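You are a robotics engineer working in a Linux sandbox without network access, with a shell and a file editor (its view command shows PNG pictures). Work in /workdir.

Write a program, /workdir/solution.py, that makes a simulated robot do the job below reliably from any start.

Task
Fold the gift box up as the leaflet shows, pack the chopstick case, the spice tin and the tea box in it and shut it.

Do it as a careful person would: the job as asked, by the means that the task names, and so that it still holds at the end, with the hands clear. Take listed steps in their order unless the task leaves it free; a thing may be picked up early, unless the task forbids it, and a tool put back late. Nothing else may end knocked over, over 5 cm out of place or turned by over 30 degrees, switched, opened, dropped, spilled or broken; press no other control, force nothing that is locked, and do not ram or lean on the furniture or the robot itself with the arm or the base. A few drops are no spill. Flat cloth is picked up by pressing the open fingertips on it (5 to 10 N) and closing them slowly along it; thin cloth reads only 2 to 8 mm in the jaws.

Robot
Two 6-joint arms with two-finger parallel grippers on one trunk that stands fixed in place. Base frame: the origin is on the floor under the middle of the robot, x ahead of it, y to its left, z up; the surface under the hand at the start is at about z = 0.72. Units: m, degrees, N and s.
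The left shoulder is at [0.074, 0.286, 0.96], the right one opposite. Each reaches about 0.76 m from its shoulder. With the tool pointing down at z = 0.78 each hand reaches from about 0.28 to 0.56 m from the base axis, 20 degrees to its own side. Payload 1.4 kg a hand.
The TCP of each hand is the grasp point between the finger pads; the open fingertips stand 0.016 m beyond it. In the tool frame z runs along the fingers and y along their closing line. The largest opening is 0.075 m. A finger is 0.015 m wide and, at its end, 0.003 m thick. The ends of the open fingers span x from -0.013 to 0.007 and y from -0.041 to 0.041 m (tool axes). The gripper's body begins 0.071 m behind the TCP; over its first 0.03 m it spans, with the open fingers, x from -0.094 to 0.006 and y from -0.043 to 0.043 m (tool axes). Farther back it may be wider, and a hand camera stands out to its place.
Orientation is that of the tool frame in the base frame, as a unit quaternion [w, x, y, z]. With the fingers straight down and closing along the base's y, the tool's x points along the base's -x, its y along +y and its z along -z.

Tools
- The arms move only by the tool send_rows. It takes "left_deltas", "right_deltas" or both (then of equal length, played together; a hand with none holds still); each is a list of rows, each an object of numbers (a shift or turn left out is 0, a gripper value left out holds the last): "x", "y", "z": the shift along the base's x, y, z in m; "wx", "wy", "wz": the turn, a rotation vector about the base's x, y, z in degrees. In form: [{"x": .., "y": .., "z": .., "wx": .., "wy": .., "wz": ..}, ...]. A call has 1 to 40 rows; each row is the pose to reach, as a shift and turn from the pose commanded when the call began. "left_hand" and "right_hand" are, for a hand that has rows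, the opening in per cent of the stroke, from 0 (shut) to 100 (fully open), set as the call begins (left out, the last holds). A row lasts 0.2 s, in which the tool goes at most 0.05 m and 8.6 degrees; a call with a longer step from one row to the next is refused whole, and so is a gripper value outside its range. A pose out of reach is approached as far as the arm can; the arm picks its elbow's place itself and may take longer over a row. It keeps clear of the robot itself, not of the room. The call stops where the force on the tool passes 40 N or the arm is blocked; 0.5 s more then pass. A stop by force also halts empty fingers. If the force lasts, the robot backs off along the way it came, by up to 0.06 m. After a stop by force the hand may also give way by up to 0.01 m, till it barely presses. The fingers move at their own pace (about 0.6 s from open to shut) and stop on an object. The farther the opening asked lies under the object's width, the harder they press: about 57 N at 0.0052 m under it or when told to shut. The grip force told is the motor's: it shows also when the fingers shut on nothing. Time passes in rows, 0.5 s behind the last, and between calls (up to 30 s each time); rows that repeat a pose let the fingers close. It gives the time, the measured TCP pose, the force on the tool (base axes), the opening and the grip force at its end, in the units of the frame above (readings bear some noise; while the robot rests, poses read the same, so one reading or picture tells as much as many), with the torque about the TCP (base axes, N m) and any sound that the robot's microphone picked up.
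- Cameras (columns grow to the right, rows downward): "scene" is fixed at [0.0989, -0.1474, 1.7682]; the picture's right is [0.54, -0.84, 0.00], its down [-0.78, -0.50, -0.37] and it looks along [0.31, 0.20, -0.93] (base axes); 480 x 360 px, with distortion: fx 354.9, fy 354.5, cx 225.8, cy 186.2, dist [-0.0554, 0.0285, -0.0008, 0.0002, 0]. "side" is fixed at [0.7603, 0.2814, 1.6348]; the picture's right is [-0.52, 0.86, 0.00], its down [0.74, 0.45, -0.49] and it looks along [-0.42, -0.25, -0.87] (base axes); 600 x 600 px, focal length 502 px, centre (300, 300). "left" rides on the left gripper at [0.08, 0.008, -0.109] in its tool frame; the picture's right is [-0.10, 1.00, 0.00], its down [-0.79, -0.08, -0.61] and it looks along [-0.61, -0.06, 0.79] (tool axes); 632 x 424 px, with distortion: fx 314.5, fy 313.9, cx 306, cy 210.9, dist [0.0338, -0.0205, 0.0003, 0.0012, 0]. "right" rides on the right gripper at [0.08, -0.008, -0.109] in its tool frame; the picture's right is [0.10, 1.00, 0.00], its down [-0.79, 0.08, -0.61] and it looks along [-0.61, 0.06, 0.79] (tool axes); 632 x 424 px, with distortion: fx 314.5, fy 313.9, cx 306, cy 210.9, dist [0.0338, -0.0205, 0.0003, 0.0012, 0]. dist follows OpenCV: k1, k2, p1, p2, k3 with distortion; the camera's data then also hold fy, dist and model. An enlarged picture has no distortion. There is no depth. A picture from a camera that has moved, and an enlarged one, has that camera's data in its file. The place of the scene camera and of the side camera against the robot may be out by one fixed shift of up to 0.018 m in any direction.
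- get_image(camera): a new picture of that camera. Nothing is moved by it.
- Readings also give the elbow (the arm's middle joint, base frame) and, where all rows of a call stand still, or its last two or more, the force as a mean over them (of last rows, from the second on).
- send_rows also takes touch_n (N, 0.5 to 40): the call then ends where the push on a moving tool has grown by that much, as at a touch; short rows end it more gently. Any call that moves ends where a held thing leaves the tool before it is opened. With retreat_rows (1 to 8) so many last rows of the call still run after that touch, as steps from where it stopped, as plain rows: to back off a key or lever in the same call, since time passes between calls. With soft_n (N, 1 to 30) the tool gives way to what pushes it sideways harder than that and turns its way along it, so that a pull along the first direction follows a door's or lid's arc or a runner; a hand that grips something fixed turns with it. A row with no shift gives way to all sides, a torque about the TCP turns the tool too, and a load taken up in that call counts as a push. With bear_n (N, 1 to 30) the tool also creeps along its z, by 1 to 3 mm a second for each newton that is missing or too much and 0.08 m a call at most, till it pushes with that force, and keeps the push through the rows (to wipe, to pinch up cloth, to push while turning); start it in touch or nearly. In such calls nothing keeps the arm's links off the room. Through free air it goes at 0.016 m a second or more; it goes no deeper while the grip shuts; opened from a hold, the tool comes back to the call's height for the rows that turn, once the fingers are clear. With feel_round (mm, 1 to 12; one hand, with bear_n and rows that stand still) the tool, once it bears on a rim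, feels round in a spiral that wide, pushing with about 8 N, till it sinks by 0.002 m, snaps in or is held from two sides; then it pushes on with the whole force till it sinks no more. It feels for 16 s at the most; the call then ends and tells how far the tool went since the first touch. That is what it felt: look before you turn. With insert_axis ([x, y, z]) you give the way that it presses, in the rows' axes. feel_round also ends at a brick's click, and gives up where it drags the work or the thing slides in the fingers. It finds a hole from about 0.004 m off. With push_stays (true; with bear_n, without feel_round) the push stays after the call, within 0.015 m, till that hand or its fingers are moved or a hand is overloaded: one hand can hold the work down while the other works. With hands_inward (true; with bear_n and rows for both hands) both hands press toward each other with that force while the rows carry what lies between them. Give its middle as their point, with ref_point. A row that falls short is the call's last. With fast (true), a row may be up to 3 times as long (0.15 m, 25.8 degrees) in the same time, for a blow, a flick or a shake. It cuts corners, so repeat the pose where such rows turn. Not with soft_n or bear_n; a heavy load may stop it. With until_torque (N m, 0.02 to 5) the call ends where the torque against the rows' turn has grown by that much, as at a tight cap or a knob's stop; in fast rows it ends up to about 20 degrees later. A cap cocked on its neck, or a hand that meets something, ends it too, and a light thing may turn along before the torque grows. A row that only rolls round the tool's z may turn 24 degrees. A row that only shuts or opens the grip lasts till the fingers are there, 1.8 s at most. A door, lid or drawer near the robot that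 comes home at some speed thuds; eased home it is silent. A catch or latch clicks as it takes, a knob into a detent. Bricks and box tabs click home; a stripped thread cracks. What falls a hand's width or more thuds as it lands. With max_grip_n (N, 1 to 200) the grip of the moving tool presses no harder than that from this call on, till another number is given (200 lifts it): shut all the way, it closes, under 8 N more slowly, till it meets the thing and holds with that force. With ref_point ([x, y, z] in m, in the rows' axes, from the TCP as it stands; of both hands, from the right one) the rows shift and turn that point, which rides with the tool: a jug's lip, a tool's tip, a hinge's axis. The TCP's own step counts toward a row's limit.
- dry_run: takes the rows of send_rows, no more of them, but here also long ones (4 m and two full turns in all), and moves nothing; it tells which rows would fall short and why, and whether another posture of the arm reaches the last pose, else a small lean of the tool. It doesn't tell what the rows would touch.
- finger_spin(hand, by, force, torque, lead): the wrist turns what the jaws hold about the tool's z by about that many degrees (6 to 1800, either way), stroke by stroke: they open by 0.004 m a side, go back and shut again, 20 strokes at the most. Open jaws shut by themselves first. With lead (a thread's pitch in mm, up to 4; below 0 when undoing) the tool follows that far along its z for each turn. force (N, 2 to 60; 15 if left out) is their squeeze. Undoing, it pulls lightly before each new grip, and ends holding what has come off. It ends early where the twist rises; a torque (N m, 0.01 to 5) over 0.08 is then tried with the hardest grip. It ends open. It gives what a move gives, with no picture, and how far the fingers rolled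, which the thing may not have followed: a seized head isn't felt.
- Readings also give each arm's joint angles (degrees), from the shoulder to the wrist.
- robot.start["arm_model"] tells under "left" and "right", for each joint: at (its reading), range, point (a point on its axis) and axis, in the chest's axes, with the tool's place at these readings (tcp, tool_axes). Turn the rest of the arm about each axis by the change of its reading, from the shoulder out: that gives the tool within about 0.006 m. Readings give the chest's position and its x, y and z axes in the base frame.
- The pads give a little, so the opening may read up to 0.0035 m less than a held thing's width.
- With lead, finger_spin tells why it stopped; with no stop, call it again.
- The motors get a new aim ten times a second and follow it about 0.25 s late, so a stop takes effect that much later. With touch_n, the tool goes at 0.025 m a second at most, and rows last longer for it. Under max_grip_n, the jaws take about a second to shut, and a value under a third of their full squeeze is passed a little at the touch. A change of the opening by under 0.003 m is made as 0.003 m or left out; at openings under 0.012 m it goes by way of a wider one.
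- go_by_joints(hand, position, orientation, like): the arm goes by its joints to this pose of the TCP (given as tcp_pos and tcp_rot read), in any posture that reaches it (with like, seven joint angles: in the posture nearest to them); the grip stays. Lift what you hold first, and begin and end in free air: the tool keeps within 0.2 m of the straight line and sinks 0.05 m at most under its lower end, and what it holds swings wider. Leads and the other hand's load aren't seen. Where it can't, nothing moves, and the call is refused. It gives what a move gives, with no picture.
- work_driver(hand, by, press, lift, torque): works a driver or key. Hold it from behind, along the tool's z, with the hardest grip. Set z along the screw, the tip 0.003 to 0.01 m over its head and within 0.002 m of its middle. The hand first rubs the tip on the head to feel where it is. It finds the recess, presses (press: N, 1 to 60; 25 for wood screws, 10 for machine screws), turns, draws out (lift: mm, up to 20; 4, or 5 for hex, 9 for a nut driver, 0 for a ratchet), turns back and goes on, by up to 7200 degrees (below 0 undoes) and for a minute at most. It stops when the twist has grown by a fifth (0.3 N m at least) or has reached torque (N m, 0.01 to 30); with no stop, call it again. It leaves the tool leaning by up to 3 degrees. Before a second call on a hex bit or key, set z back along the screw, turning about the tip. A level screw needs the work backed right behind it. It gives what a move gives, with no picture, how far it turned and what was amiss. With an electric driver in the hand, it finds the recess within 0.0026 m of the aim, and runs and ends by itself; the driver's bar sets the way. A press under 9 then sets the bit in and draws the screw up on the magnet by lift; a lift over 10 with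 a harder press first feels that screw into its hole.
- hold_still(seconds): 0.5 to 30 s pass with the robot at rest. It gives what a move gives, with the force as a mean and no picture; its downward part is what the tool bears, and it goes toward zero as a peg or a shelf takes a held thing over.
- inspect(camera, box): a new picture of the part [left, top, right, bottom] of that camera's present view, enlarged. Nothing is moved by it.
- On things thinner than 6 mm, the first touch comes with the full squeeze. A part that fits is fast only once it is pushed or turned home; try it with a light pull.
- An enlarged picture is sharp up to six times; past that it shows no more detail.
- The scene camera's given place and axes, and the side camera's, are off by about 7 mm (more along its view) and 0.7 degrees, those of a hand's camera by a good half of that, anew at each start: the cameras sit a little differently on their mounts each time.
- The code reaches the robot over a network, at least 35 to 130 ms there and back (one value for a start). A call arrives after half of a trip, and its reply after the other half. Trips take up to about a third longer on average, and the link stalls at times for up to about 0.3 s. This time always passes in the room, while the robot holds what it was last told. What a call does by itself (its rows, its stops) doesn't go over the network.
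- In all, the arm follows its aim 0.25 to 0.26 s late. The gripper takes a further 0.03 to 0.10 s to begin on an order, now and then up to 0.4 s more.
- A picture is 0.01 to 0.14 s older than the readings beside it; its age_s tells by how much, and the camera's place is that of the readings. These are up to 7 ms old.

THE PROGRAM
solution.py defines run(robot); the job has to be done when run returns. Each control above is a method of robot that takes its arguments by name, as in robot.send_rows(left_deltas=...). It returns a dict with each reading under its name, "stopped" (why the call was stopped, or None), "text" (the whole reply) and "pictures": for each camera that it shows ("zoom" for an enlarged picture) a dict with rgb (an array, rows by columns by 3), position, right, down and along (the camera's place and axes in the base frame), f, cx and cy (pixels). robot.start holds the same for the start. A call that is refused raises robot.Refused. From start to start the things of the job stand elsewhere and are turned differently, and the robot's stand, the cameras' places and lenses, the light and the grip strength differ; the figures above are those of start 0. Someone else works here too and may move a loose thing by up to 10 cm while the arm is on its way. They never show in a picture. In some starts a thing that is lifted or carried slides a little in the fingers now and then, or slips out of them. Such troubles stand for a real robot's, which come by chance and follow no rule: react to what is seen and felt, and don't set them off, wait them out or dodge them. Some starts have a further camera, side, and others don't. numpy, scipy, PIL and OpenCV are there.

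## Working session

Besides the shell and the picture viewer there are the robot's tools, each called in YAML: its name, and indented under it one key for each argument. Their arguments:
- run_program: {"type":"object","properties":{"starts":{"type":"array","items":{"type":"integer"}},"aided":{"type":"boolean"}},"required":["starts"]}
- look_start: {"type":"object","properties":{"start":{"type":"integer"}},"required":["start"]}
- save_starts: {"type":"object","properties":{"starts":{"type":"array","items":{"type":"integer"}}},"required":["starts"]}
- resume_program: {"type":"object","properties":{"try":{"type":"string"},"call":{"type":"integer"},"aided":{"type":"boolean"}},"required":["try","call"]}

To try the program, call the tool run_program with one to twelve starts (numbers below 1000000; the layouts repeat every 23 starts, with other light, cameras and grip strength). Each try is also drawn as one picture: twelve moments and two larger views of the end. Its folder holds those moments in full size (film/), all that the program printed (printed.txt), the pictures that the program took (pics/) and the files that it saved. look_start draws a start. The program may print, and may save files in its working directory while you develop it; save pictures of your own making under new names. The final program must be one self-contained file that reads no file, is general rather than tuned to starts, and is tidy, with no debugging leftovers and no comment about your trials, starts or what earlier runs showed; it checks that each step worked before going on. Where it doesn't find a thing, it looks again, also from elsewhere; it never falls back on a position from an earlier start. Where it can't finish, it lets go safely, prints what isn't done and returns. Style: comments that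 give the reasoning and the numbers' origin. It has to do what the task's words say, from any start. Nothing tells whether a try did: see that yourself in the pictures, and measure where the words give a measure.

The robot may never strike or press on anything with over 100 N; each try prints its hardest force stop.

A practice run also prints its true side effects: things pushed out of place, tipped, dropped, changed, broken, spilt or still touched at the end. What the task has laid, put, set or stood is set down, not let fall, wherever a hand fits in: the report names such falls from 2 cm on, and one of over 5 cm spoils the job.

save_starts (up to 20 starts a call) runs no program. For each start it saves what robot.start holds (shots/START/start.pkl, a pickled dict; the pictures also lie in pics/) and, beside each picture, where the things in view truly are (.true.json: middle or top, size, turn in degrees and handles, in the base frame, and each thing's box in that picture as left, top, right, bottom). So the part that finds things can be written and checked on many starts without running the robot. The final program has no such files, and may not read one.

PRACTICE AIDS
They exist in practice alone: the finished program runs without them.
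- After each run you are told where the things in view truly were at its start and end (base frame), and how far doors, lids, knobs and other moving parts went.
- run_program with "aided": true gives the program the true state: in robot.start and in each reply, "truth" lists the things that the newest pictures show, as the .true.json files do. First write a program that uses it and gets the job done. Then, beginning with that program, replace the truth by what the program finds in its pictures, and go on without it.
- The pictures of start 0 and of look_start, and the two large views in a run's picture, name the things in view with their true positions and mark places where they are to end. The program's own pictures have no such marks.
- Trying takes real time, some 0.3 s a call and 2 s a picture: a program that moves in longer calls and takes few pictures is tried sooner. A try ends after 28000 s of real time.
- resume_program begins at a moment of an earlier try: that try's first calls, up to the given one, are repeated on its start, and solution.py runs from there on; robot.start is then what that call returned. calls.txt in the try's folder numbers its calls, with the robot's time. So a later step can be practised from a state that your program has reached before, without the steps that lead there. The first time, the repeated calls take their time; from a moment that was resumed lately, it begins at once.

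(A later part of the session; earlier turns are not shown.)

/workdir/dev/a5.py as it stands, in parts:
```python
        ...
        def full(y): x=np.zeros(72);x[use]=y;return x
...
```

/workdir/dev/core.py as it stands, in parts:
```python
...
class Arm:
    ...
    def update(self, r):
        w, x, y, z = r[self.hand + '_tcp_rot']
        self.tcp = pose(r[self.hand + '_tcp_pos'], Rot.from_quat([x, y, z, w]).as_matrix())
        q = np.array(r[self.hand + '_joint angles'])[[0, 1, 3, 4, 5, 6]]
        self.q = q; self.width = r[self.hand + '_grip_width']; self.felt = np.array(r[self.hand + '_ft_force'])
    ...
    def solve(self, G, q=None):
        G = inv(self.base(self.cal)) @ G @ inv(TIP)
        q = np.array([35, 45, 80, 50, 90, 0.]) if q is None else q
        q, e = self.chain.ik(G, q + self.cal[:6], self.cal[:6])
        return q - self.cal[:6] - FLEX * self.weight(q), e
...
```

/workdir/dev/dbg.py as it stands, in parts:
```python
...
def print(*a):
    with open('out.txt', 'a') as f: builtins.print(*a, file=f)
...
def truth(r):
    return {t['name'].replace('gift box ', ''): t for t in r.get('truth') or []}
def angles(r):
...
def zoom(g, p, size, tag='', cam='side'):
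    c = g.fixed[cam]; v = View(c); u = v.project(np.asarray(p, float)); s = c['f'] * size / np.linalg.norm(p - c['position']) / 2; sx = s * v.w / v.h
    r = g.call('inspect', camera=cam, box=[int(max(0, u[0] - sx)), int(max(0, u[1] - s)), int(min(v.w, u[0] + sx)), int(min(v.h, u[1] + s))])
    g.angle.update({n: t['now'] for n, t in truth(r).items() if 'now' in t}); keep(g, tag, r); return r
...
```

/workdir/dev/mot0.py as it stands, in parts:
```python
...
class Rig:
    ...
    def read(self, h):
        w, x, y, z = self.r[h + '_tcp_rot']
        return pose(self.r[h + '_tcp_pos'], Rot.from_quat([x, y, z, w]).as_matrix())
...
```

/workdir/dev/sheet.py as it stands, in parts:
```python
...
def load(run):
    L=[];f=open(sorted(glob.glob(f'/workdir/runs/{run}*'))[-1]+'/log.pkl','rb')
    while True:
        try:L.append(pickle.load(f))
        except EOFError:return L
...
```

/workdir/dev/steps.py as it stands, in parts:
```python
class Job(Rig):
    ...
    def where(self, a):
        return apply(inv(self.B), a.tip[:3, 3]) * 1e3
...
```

```bash
mkdir -p /workdir/src && cd /workdir/src
cat > a_geometry.py <<'E'
import copy
import heapq
import re

import cv2
import numpy as np
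from scipy import ndimage
from scipy.optimize import least_squares
from scipy.spatial import ConvexHull, cKDTree
from scipy.spatial.transform import Rotation

rad, deg, norm = np.radians, np.degrees, np.linalg.norm
UP = np.array([0, 0, 1.])
TABLE = .72


class Failed(Exception):
    """A step did not work."""


def vec(*v):
    return np.array(v + (0,) * (3 - len(v)), float)


def mm(*v):
    return vec(*v) / 1e3


def unit(v):
    return np.asarray(v, float) / (norm(v, axis=-1, keepdims=True) + 1e-12)


def cos_sin(degrees):
    return np.cos(rad(degrees)), np.sin(rad(degrees))


def rotm(degrees):
    return cv2.Rodrigues(rad(np.asarray(degrees, float)))[0]


def rotv(R):
    return deg(Rotation.from_matrix(R[:3, :3]).as_rotvec())


def axes(z, x):
    """The rotation with this z axis whose x axis comes nearest to x."""
    z = unit(z)
    x = unit(x - z * np.dot(x, z))
    return np.column_stack([x, np.cross(z, x), z])


def pose(p, R=np.eye(3)):
    T = np.eye(4)
    T[:3, :3], T[:3, 3] = R, p
    return T


def turn(point, axis, degrees):
    R = rotm(np.multiply(axis, degrees))
    return pose(point - R @ point, R)


def inv(T):
    return pose(-T[:3, :3].T @ T[:3, 3], T[:3, :3].T)


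def apply(T, p):
    return np.asarray(p, float) @ T[:3, :3].T + T[:3, 3]


def blend(A, B, t):
    return pose(A[:3, 3] + t * (B - A)[:3, 3], rotm(t * rotv(B @ inv(A))) @ A[:3, :3])


def gap(A, B):
    """Distance and angle between two poses."""
    return norm((A - B)[:3, 3]), norm(rotv(A @ inv(B)))


def raised(T, height):
    return pose(height * UP) @ T


E
cat > b_shapes.py <<'E'
def mirrored(half):
    return half + [(-x, y) for x, y in half[::-1] if x]


SIDE = {-1: 'left', 1: 'right'}
PANELS = {
    'base': (None, (0, 0), mirrored([(90.7, -56), (90.7, 56)])),
    'front wall': ('base', (0, -1), mirrored([(0, -107), (5, -108.2), (9, -111.7), (11, -117.6), (88.4, -117.6),
                                              (88.4, -56)])),
    'back wall': ('base', (0, 1), mirrored([(88.4, 56), (88.4, 117.9)])),
    'lid': ('back wall', (0, 1), mirrored([(82.6, 117.9), (82.6, 227.6)])),
    'tuck flap': ('lid', (0, 1), mirrored([(78.6, 227.6), (78.6, 261), (76.9, 269.3), (72.2, 276.4), (65, 281.1),
                                           (56.6, 282.8)]))}
PANELS.update({
    f'{side} {name}': (parent, (s, 0), [(s * x, y) for x, y in outline][::s])
    for s, side in SIDE.items() for name, parent, outline in (
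        ('front ear', 'front wall',
         [(88.4, -115.8), (116, -114), (140, -100.3), (140, -63), (137, -58.7), (88.4, -58.5)]),
        ('back ear', 'back wall', [(88.4, 58.5), (137, 58.7), (140, 63), (140, 100.3), (116, 114), (88.4, 115.8)]),
        ('outer wall', 'base', [(90.7, -56.3), (152.7, -56.6), (152.7, 56.6), (90.7, 56.3)]),
        ('wall top', f'{side} outer wall', [(152.7, -53.7), (157.6, -53.7), (157.6, 53.7), (152.7, 53.7)]),
        ('inner wall', f'{side} wall top', [(157.6, -53.7), (218, -50.5), (218, 50.5), (157.6, 53.7)]),
        ('lid wing', 'lid', [(82.6, 119.5), (95, 122.3), (102.8, 126.4), (109.6, 131.5), (117.5, 139.4),
                             (124.6, 148.3), (131, 157), (136, 166), (136, 203), (82.6, 222)]))})
GOODS = {'chopstick case': (130, 28, 17), 'spice tin': (70, 44, 18), 'tea box': (80, 46, 18)}


class Solid:
    """Flat panels joined by hinges. T is its pose, None until it has been seen."""

    def __init__(self, name, panels, thick, angle):
        self.name, self.panels, self.thick = name, panels, thick / 1e3
        self.T, self.angle = None, dict.fromkeys(panels, angle)
        outlines = [np.array(outline) / 1e3 for _, _, outline in panels.values()]
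        self.corners = [np.c_[outline, [self.thick / 2] * len(outline)] for outline in outlines]
        self.hulls = [ConvexHull(outline).equations for outline in outlines]
        rim, skin = [], []
        for k, corners in enumerate(self.corners):
            for a, b in zip(corners, np.roll(corners, -1, 0)):
                n = int(norm(b - a) / .004)
                rim += [(k, a + (b - a) * (i + .5) / n, np.cross(unit(b - a), UP)) for i in range(n)]
            xs, ys, zs = [np.linspace(c.min(), c.max(), int(np.ptp(c) / .01) + 2) for c in corners.T]
            skin += [(k, (x, y, zs[0])) for x in xs for y in ys]
        self.rim, self.skin = ([np.array(column) for column in zip(*rows)] for rows in (rim, skin))
        beyond = self.rim[1] + .0005 * self.rim[2]
        self.cut = ~np.any([self.within(hull, beyond) for hull in self.hulls], 0)

    @staticmethod
    def within(hull, points):
        return (points[:, :2] @ hull[:, :2].T + hull[:, 2]).max(1) < 0

    def posed(self, T=None, angles={}):
        other = copy.copy(self)
        other.T, other.angle = self.T if T is None else T, {**self.angle, **angles}
        return other

    def frames(self):
        """For each panel, the pose that takes it from the flat pattern to its place."""
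        frames = {}
        for name, (parent, out, outline) in self.panels.items():
            hinge = mm(*out) * min(np.dot(outline, out)) + self.thick / 2 * UP
            frames[name] = frames.get(parent, self.T) @ turn(hinge, (out[1], -out[0], 0), self.angle[name])
        return frames

    def place(self, panels, points):
        F = np.array(list(self.frames().values()))[panels]
        return np.einsum('nij,nj->ni', F[:, :3, :3], points) + F[:, :3, 3]

    def cloud(self):
        return self.place(*self.skin)

    def hit(self, eye, rays):
        """How far along each ray the first panel is met."""
        first = np.full(len(rays), np.inf)
        for F, hull in zip(self.frames().values(), self.hulls):
            start, way = apply(inv(F), eye), rays @ F[:3, :3]
            t = (self.thick / 2 - start[2]) / (way[:, 2] + 1e-12)
            first = np.where((t > 0) & (t < first) & self.within(hull, start + t[:, None] * way), t, first)
        return first


class Item(Solid):
    """A block: a top face with four sides folded down from it. T lies in the middle of the top."""

    def __init__(self, name):
        x, y, h = np.multiply(GOODS[name], (.5, .5, 1))
        panels = {'top': (None, (0, 0), mirrored([(x, -y), (x, y)]))}
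        for s in (-1, 1):
            panels['end', s] = ('top', (s, 0), s * np.array([(x, -y), (x + h, -y), (x + h, y), (x, y)]))
            panels['flank', s] = ('top', (0, s), s * np.array(mirrored([(x, y), (x, y + h)])))
        super().__init__(name, panels, 0, -90)
        self.length, self.width, self.height = mm(*GOODS[name])


E
cat > c_vision.py <<'E'
class View:
    """A picture and the pose T of its camera (x right, y down, z along)."""

    def __init__(self, picture):
        self.rgb = cv2.GaussianBlur(picture['rgb'].astype('f4'), (0, 0), .8)
        self.size = np.array(self.rgb.shape[1::-1])
        self.T = pose(picture['position'], axes(picture['along'], picture['right']))
        self.f = np.array([picture['f'], picture.get('fy', picture['f'])])
        self.centre = np.array([picture['cx'], picture['cy']]) - .5
        self.dist = np.asarray(picture.get('dist', np.zeros(5)), float)
        self.clear = np.ones(self.rgb.shape[:2], 'f4')

    def project(self, points, T=None):
        X = apply(inv(self.T if T is None else T), points)
        x, y = (X[..., i] / np.maximum(X[..., 2], 1e-3) for i in (0, 1))
        r = np.minimum(x * x + y * y, 2)
        k1, k2, p1, p2, _ = self.dist
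        k, xy = 1 + k1 * r + k2 * r * r, np.clip(2 * x * y, -2, 2)
        return self.centre + self.f * np.stack([x * k + p1 * xy + p2 * (r + 2 * np.minimum(x * x, 2)),
                                                y * k + p2 * xy + p1 * (r + 2 * np.minimum(y * y, 2))], -1)

    def rays(self, pixels):
        flat = cv2.undistortPoints(((pixels - self.centre) / self.f).reshape(-1, 1, 2), np.eye(3), self.dist)
        return unit(np.c_[flat[:, 0], np.ones(len(flat))]) @ self.T[:3, :3].T

    @staticmethod
    def at(image, pixels):
        return ndimage.map_coordinates(image, [pixels[..., 1], pixels[..., 0]], order=1, output='f4')

    def wood(self):
        """The table's colour in this camera."""
        pixels = self.project(table_grid(vec(.55, 0, TABLE), (.25, .45), .01))
        colours = np.stack([self.at(self.rgb[..., i], pixels) for i in range(3)], -1)
        colours = colours[colours[..., 0] > 1.6 * colours[..., 2] + 5]
        if len(colours) < 50:
            raise Failed('the table is not in view')
        return np.median(colours, 0)

    def balance(self, wood):
        r, g, b = cv2.split((self.rgb * (1, .67, .37) / wood).astype('f4'))
        self.warmth = (r - b) / (r + b + .05)
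        self.tint = (g - .476 * r - .524 * b) / (r + g + b + .15)
        self.red = r - .5 * b

    def hide(self, centres, radii):
        """Mark what the arms' spheres cover."""
        ring = np.transpose(cos_sin(np.arange(0, 360, 30)))
        for centre, radius in zip(centres, radii):
            if apply(inv(self.T), centre)[2] > radius + .015:
                across = axes(centre - self.T[:3, 3], self.T[:3, 0])[:, :2]
                outline = self.project(centre + radius * ring @ across.T)
                cv2.fillPoly(self.clear, [np.clip(outline, -9999, 9999).astype('i4')], 0)

    def colour(self, name):
        """From 1, where a pixel has this thing's colour, to -1, where it surely has not."""
        if name == 'gift box':
            return np.interp(self.warmth, (-.15, .02, .15, .3), (1, 0, 0, -1))
        if name == 'chopstick case':
            return np.interp(self.tint, (-.09, -.02), (1, -1))
        own = (self.warmth > .42) == (name == 'spice tin')
        return np.minimum(np.interp(self.tint, (.01, .045), (-1, 1)), np.where(own, 1, -.3))

    def find_edges(self, thing, pixels, normals, outline, reach):
        """Along each normal: how many pixels off the thing's colour ends, and whether it does."""
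        steps = np.arange(-reach - 3, reach + 3.1, .5)
        lines = pixels[:, None] + steps[:, None] * normals[:, None]
        if isinstance(thing, Item):
            level = self.at(self.tint, lines) * (1 if thing.name == 'chopstick case' else -1)
            inner, outer = level[:, :-12], level[:, 12:]
            valid = (inner < outer - .025) & (outer > -.02 + .25 * inner)
        else:
            level, warmth = self.at(self.red, lines), self.at(self.warmth, lines)
            inner, outer = warmth[:, :-12], warmth[:, 12:]
            valid = (inner < 0) & np.where(outline[:, None], outer > .15, warmth[:, 8:-4] > inner + .05)
        slope, steps = level[:, 7:-5] - level[:, 5:-7], steps[6:-6]
        peak = slope >= ndimage.maximum_filter1d(slope, 3, mode='constant', cval=np.inf)
        score = slope * (valid & peak) * (1 - .5 * (steps / reach) ** 2)
        best = np.clip(score.argmax(1), 1, len(steps) - 2)
        a, b, c = (slope[np.arange(len(best)), best + i] for i in (-1, 0, 1))
        return steps[best] + np.clip((a - c) / np.minimum(a - 2 * b + c, -1e-9), -2, 2) / 4, score.max(1) > .006

    def edges(self, thing, screen=None):
        """The edge points of thing that should show: panel, place in the pattern, pixel, normal, on outline."""
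        (panels, points, outward), eye = thing.rim, self.T[:3, 3]
        P = thing.place(panels, points)
        out, face = ((thing.place(panels, points + d) - P) for d in (outward, UP))
        facing, front = ((unit(eye - P) * d).sum(1) for d in (out, face))
        pixels = self.project(P)
        normals = unit(self.project(P + 1e-3 * np.cross(face, out)) - pixels)[:, ::-1] * (-1, 1) * np.sign(front)[:, None]
        inner = P - .0015 * out - eye
        seen = (thing.hit(eye, inner) > 1 - 1e-6) & (self.at(self.clear, pixels) > .99) & (abs(front) > .05)
        if screen:
            seen &= screen.hit(eye, P + .003 * (out + UP) - eye) > 1
        outline = np.isinf(thing.hit(eye, self.rays(pixels + 1.5 * normals))) & np.isinf(
            thing.hit(eye, self.rays(pixels + (3 + .002 * self.f[0] / norm(inner, axis=1))[:, None] * normals)))
        use = seen & (outline | thing.cut & (facing > .3) & (thing.thick > 0))
        points = points + np.outer(np.sign(front) * ~(outline & (facing > 0)), thing.thick / 2 * UP)
        panels, points = panels[use], points[use]
        return panels, points, self.project(thing.place(panels, points)), normals[use], outline[use]


def table_grid(centre, half, step):
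    x, y = (np.arange(-round(h / step), round(h / step) + 1) * step for h in half)
    return centre + np.stack(np.meshgrid(x, y, 0, indexing='ij'), -1)[:, :, 0]


def search(views, thing, half, yaws, step=.003):
    """Slide and turn thing over the table to where its outline covers most of its colour."""
    centre = thing.T[:3, 3]
    faces = [apply(F, corners) for F, corners in zip(thing.frames().values(), thing.corners)]
    size = round(1.2 * norm(np.vstack(faces) - centre, axis=1).max() / step) + 4
    grid = table_grid(centre, np.add(half, size * step), step)
    maps = [view.at(view.colour(thing.name) * view.clear, view.project(grid)) for view in views]
    best = -np.inf, None
    for yaw in yaws:
        spin, total = turn(centre, UP, yaw), 0
        for view, seen in zip(views, maps):
            eye, shadow = view.T[:3, 3], np.zeros((2 * size + 1,) * 2, 'f4')
            for face in faces:
                rays = apply(spin, face) - eye
                cast = eye - centre + rays * (centre[2] - eye[2]) / np.minimum(rays[:, 2:], -.01)
                cv2.fillPoly(shadow, [np.round(cast[:, 1::-1] / step + size).astype('i4')], 1)
            total = total + cv2.matchTemplate(seen, shadow, cv2.TM_CCORR) / shadow.sum()
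        i, j = np.unravel_index(total.argmax(), total.shape)
        if total[i, j] > best[0]:
            best = total[i, j], pose(grid[i + size, j + size] - centre) @ spin @ thing.T
    return thing.posed(best[1]), best[0]


def fit(views, thing, reaches, loose=(.02, .02, 0, 0, 0, 10), hinges={}, camera=(0,) * 6, screen=None):
    """Pull the model's edges onto those in the pictures. Gives the model, the share of its outline found,
    and the information matrix."""
    spread = np.r_[camera, loose, list(hinges.values())]
    free, mounts = np.flatnonzero(spread), [view.T for view in views]

    def model(x):
        d = np.zeros(len(spread))
        d[free] = x * spread[free]
        angles = {name: thing.angle[name] + change for name, change in zip(hinges, d[12:])}
        return thing.posed(thing.T @ pose(d[6:9], rotm(d[9:12])), angles), pose(d[:3], rotm(d[3:6]))

    x = np.zeros(len(free))
    for reach in reaches:
        now, nudge = model(x)
        trials = [model(x + 1e-3 * e) for e in np.eye(len(x))]
        rows = []
        for view, mount in zip(views, mounts):
            view.T = mount @ nudge
            panels, points, pixels, normals, outline = view.edges(now, screen)
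            J = np.stack([((view.project(other.place(panels, points), mount @ shift) - pixels) * normals).sum(1)
                          for other, shift in trials], 1) * 1e3
            rows.append((J, outline, *view.find_edges(now, pixels, normals, outline, reach)))
        J, outline, offset, found = map(np.concatenate, zip(*rows))
        change, noise = 0 * x, max(reach / 4, .7)
        for _ in range(8):
            weight = found / noise ** 2 / (1 + ((offset - J @ change) / noise) ** 2) ** (1 if reach > 12 else 2)
            information = J.T @ (J * weight[:, None])
            change = np.linalg.solve(information + 10 * np.eye(len(x)), J.T @ (weight * offset) - 10 * x)
        x = x + change
    now, nudge = model(x)
    for view, mount in zip(views, mounts):
        view.T = mount @ nudge
    good = found & (abs(offset - J @ change) < 2)
    now.points, now.share = good.sum(), good[outline].sum() / max(outline.sum(), 1)
    now.information = information / np.outer(spread[free], spread[free])
    return now


def table_bounds(view):
    """Least x, least y and greatest y of the table top, which is brighter than the floor around it."""
    grid = table_grid(vec(.4, 0, TABLE), (.32, .85), .004)
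    pixels = view.project(grid)
    light = np.log(np.maximum(view.at(view.red, pixels), 0) + .05)
    usable = view.at(view.clear, pixels) > .99
    wood = usable & (view.at(view.warmth, pixels) > .3)
    x, y = grid[:, 0, 0], grid[0, :, 1]
    bounds = []
    for axis, way, allowed, band in ((0, 3, x < .42, abs(y) < .4), (1, 3, y < -.3, x > .36), (1, -3, y > .3, x > .36)):
        valid = np.roll(wood, -way, axis) & np.roll(usable, way, axis)
        drop = valid & (np.roll(light, -way, axis) - np.roll(light, way, axis) > .25)
        count, hits = (np.compress(band, m, 1 - axis).sum(1 - axis) for m in (valid, drop))
        share = ndimage.uniform_filter1d(hits / (count + 10), 5) * allowed
        places = (x, y)[axis]
        seen = places[count > 10]
        bounds.append(places[share.argmax()] if share.max() > .5 else seen.min() if way > 0 else seen.max())
    return bounds


E
cat > t1.py <<'E'
for f in 'a_geometry b_shapes c_vision'.split(): exec(open(f'/workdir/src/{f}.py').read())
import pickle,json,time
np.set_printoptions(precision=1,suppress=True,linewidth=200)
for i in range(25):
    s=pickle.load(open(f'/workdir/shots/{i}/start.pkl','rb')); v=View(s['pictures']['scene']); v.balance(v.wood())
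    T={t['name']:t for t in json.load(open(f'/workdir/shots/{i}/pics/000_scene.true.json'))['things']}
    t0=time.time(); box=Solid('gift box',PANELS,1.6,0.).posed(pose((.45,0,TABLE)))
    box,sc=search([v],box,(.25,.3),range(0,360,5),.005); t1=time.time(); b=fit([v],box,(8,5,3,3),camera=(.012,)*3+(.7,)*3)
    t=T['gift box']; print(i,'%.2f'%sc,b.points,'%.2f'%b.share,(b.T[:2,3]-t['centre'][:2])*1e3,'%.1f'%((rotv(b.T)[2]-t['yaw']+180)%360-180),np.array(table_bounds(v))*100,end=' ')
    for n in GOODS:
        it=Item(n); it,sc=search([v],it.posed(pose((.5,0,TABLE+it.height))),(.3,.55),range(0,180,10)); print('| %.2f %.0f'%(sc,norm(it.T[:2,3]-T[n]['centre'][:2])*1e3),end=' ')
    print('%.1fs'%(time.time()-t0))
E
python3 t1.py
```

```text
0 0.40 235 0.60 [-0.  11.2] -0.6 [ 17.2 -63.6  56.4] | 0.70 12 | 0.00 301 | 0.10 6 0.3s
1 0.58 290 0.74 [-11.4   0.2] 0.9 [ 13.6 -75.2  44.8] | 0.19 11 | 0.62 9 | 0.00 168 0.3s
2 0.74 402 0.96 [19.6  2.4] -0.1 [ 18.8 -64.4  43.6] | 0.20 20 | 0.59 17 | 0.00 883 0.3s
3 0.74 319 0.82 [-9.   3.3] -1.0 [ 21.2 -54.4  65.2] | 0.00 1001 | 0.36 14 | 0.19 18 0.3s
4 0.47 196 0.50 [-8.4  2.1] -0.0 [ 16.  -58.8  60. ] | 0.00 843 | 0.00 327 | 0.78 8 0.3s
5 0.47 264 0.62 [-10.4  17. ] 0.3 [ 15.6 -66.4  46.4] | 0.51 17 | 0.07 10 | 0.78 24 0.3s
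6 0.55 280 0.72 [-18.9  -7.5] -0.1 [ 12.4 -55.6  64. ] | 0.65 21 | 0.08 20 | 0.86 18 0.3s
7 0.68 262 0.67 [  3.8 -20.4] -0.2 [ 27.2 -62.   57.2] | 0.02 256 | 0.00 194 | 0.87 16 0.3s
8 0.73 329 0.85 [ 4.1 21.3] -0.8 [ 32.8 -52.4  66.4] | 0.73 16 | 0.24 22 | 0.90 20 0.3s
9 0.16 204 0.53 [ 0.2 -0. ] 0.3 [ 16.8 -54.8  65.2] | 0.68 4 | 0.21 7 | 0.79 4 0.3s
10 0.61 308 0.78 [-6.3  0.2] 0.9 [ 21.6 -70.   47.6] | 0.64 11 | 0.00 915 | 0.89 5 0.3s
11 0.62 314 0.81 [  1.2 -15.9] 0.4 [ 17.2 -71.2  48. ] | 0.64 17 | 0.30 17 | 0.88 14 0.3s
12 0.61 235 0.60 [ 4.9 -3.5] 0.5 [ 22.  -60.   59.6] | 0.80 5 | 0.36 4 | 0.00 271 0.3s
13 0.81 330 0.84 [ 4.8 17.5] 1.3 [ 22.8 -58.   62. ] | 0.69 11 | 0.00 611 | 0.82 21 0.3s
14 0.47 283 0.73 [-21.3   3.4] -0.1 [ 29.6 -54.4  65.2] | 0.65 22 | 0.18 25 | 0.90 26 0.3s
15 0.74 351 0.85 [ 0.6 20.7] 1.0 [ 16.8 -67.2  52.4] | 0.57 17 | 0.17 25 | 0.00 312 0.3s
16 0.37 296 0.73 [1.1 2.2] -0.9 [ 20.4 -64.8  54.8] | 0.86 3 | -0.19 16 | -0.68 422 0.3s
17 0.54 281 0.72 [-25.2  -0.7] -0.1 [ 19.2 -64.8  54. ] | 0.20 27 | 0.22 25 | 0.93 30 0.3s
18 0.82 336 0.86 [ 7.8 23.5] 0.2 [ 16.  -72.4  47.2] | 0.70 23 | 0.67 28 | 0.10 35 0.3s
19 0.37 242 0.62 [1.9 0.2] 0.1 [ 15.2 -64.8  54.8] | 0.83 0 | 0.00 824 | 0.97 5 0.3s
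20 0.67 249 0.64 [-12.5  -5.4] -0.1 [ 20.8 -70.   48.8] | 0.67 17 | 0.25 10 | 0.85 14 0.3s
21 0.79 338 0.81 [ -6.5 -10.2] -1.3 [ 14.4 -65.6  54. ] | 0.33 516 | 0.14 21 | 0.75 13 0.3s
22 0.18 338 0.81 [-6.5 -9.8] 0.2 [ 21.2 -55.6  64. ] | 0.00 902 | 0.00 152 | 0.74 11 0.3s
23 0.64 306 0.78 [ -5.4 -18.6] -0.9 [ 18.  -44.4  52.4] | 0.78 19 | 0.00 812 | 0.53 15 0.3s
24 0.67 323 0.83 [11.6 -6.3] -0.1 [ 28.4 -75.6  44. ] | 0.85 16 | 0.62 9 | 0.77 11 0.3s
```

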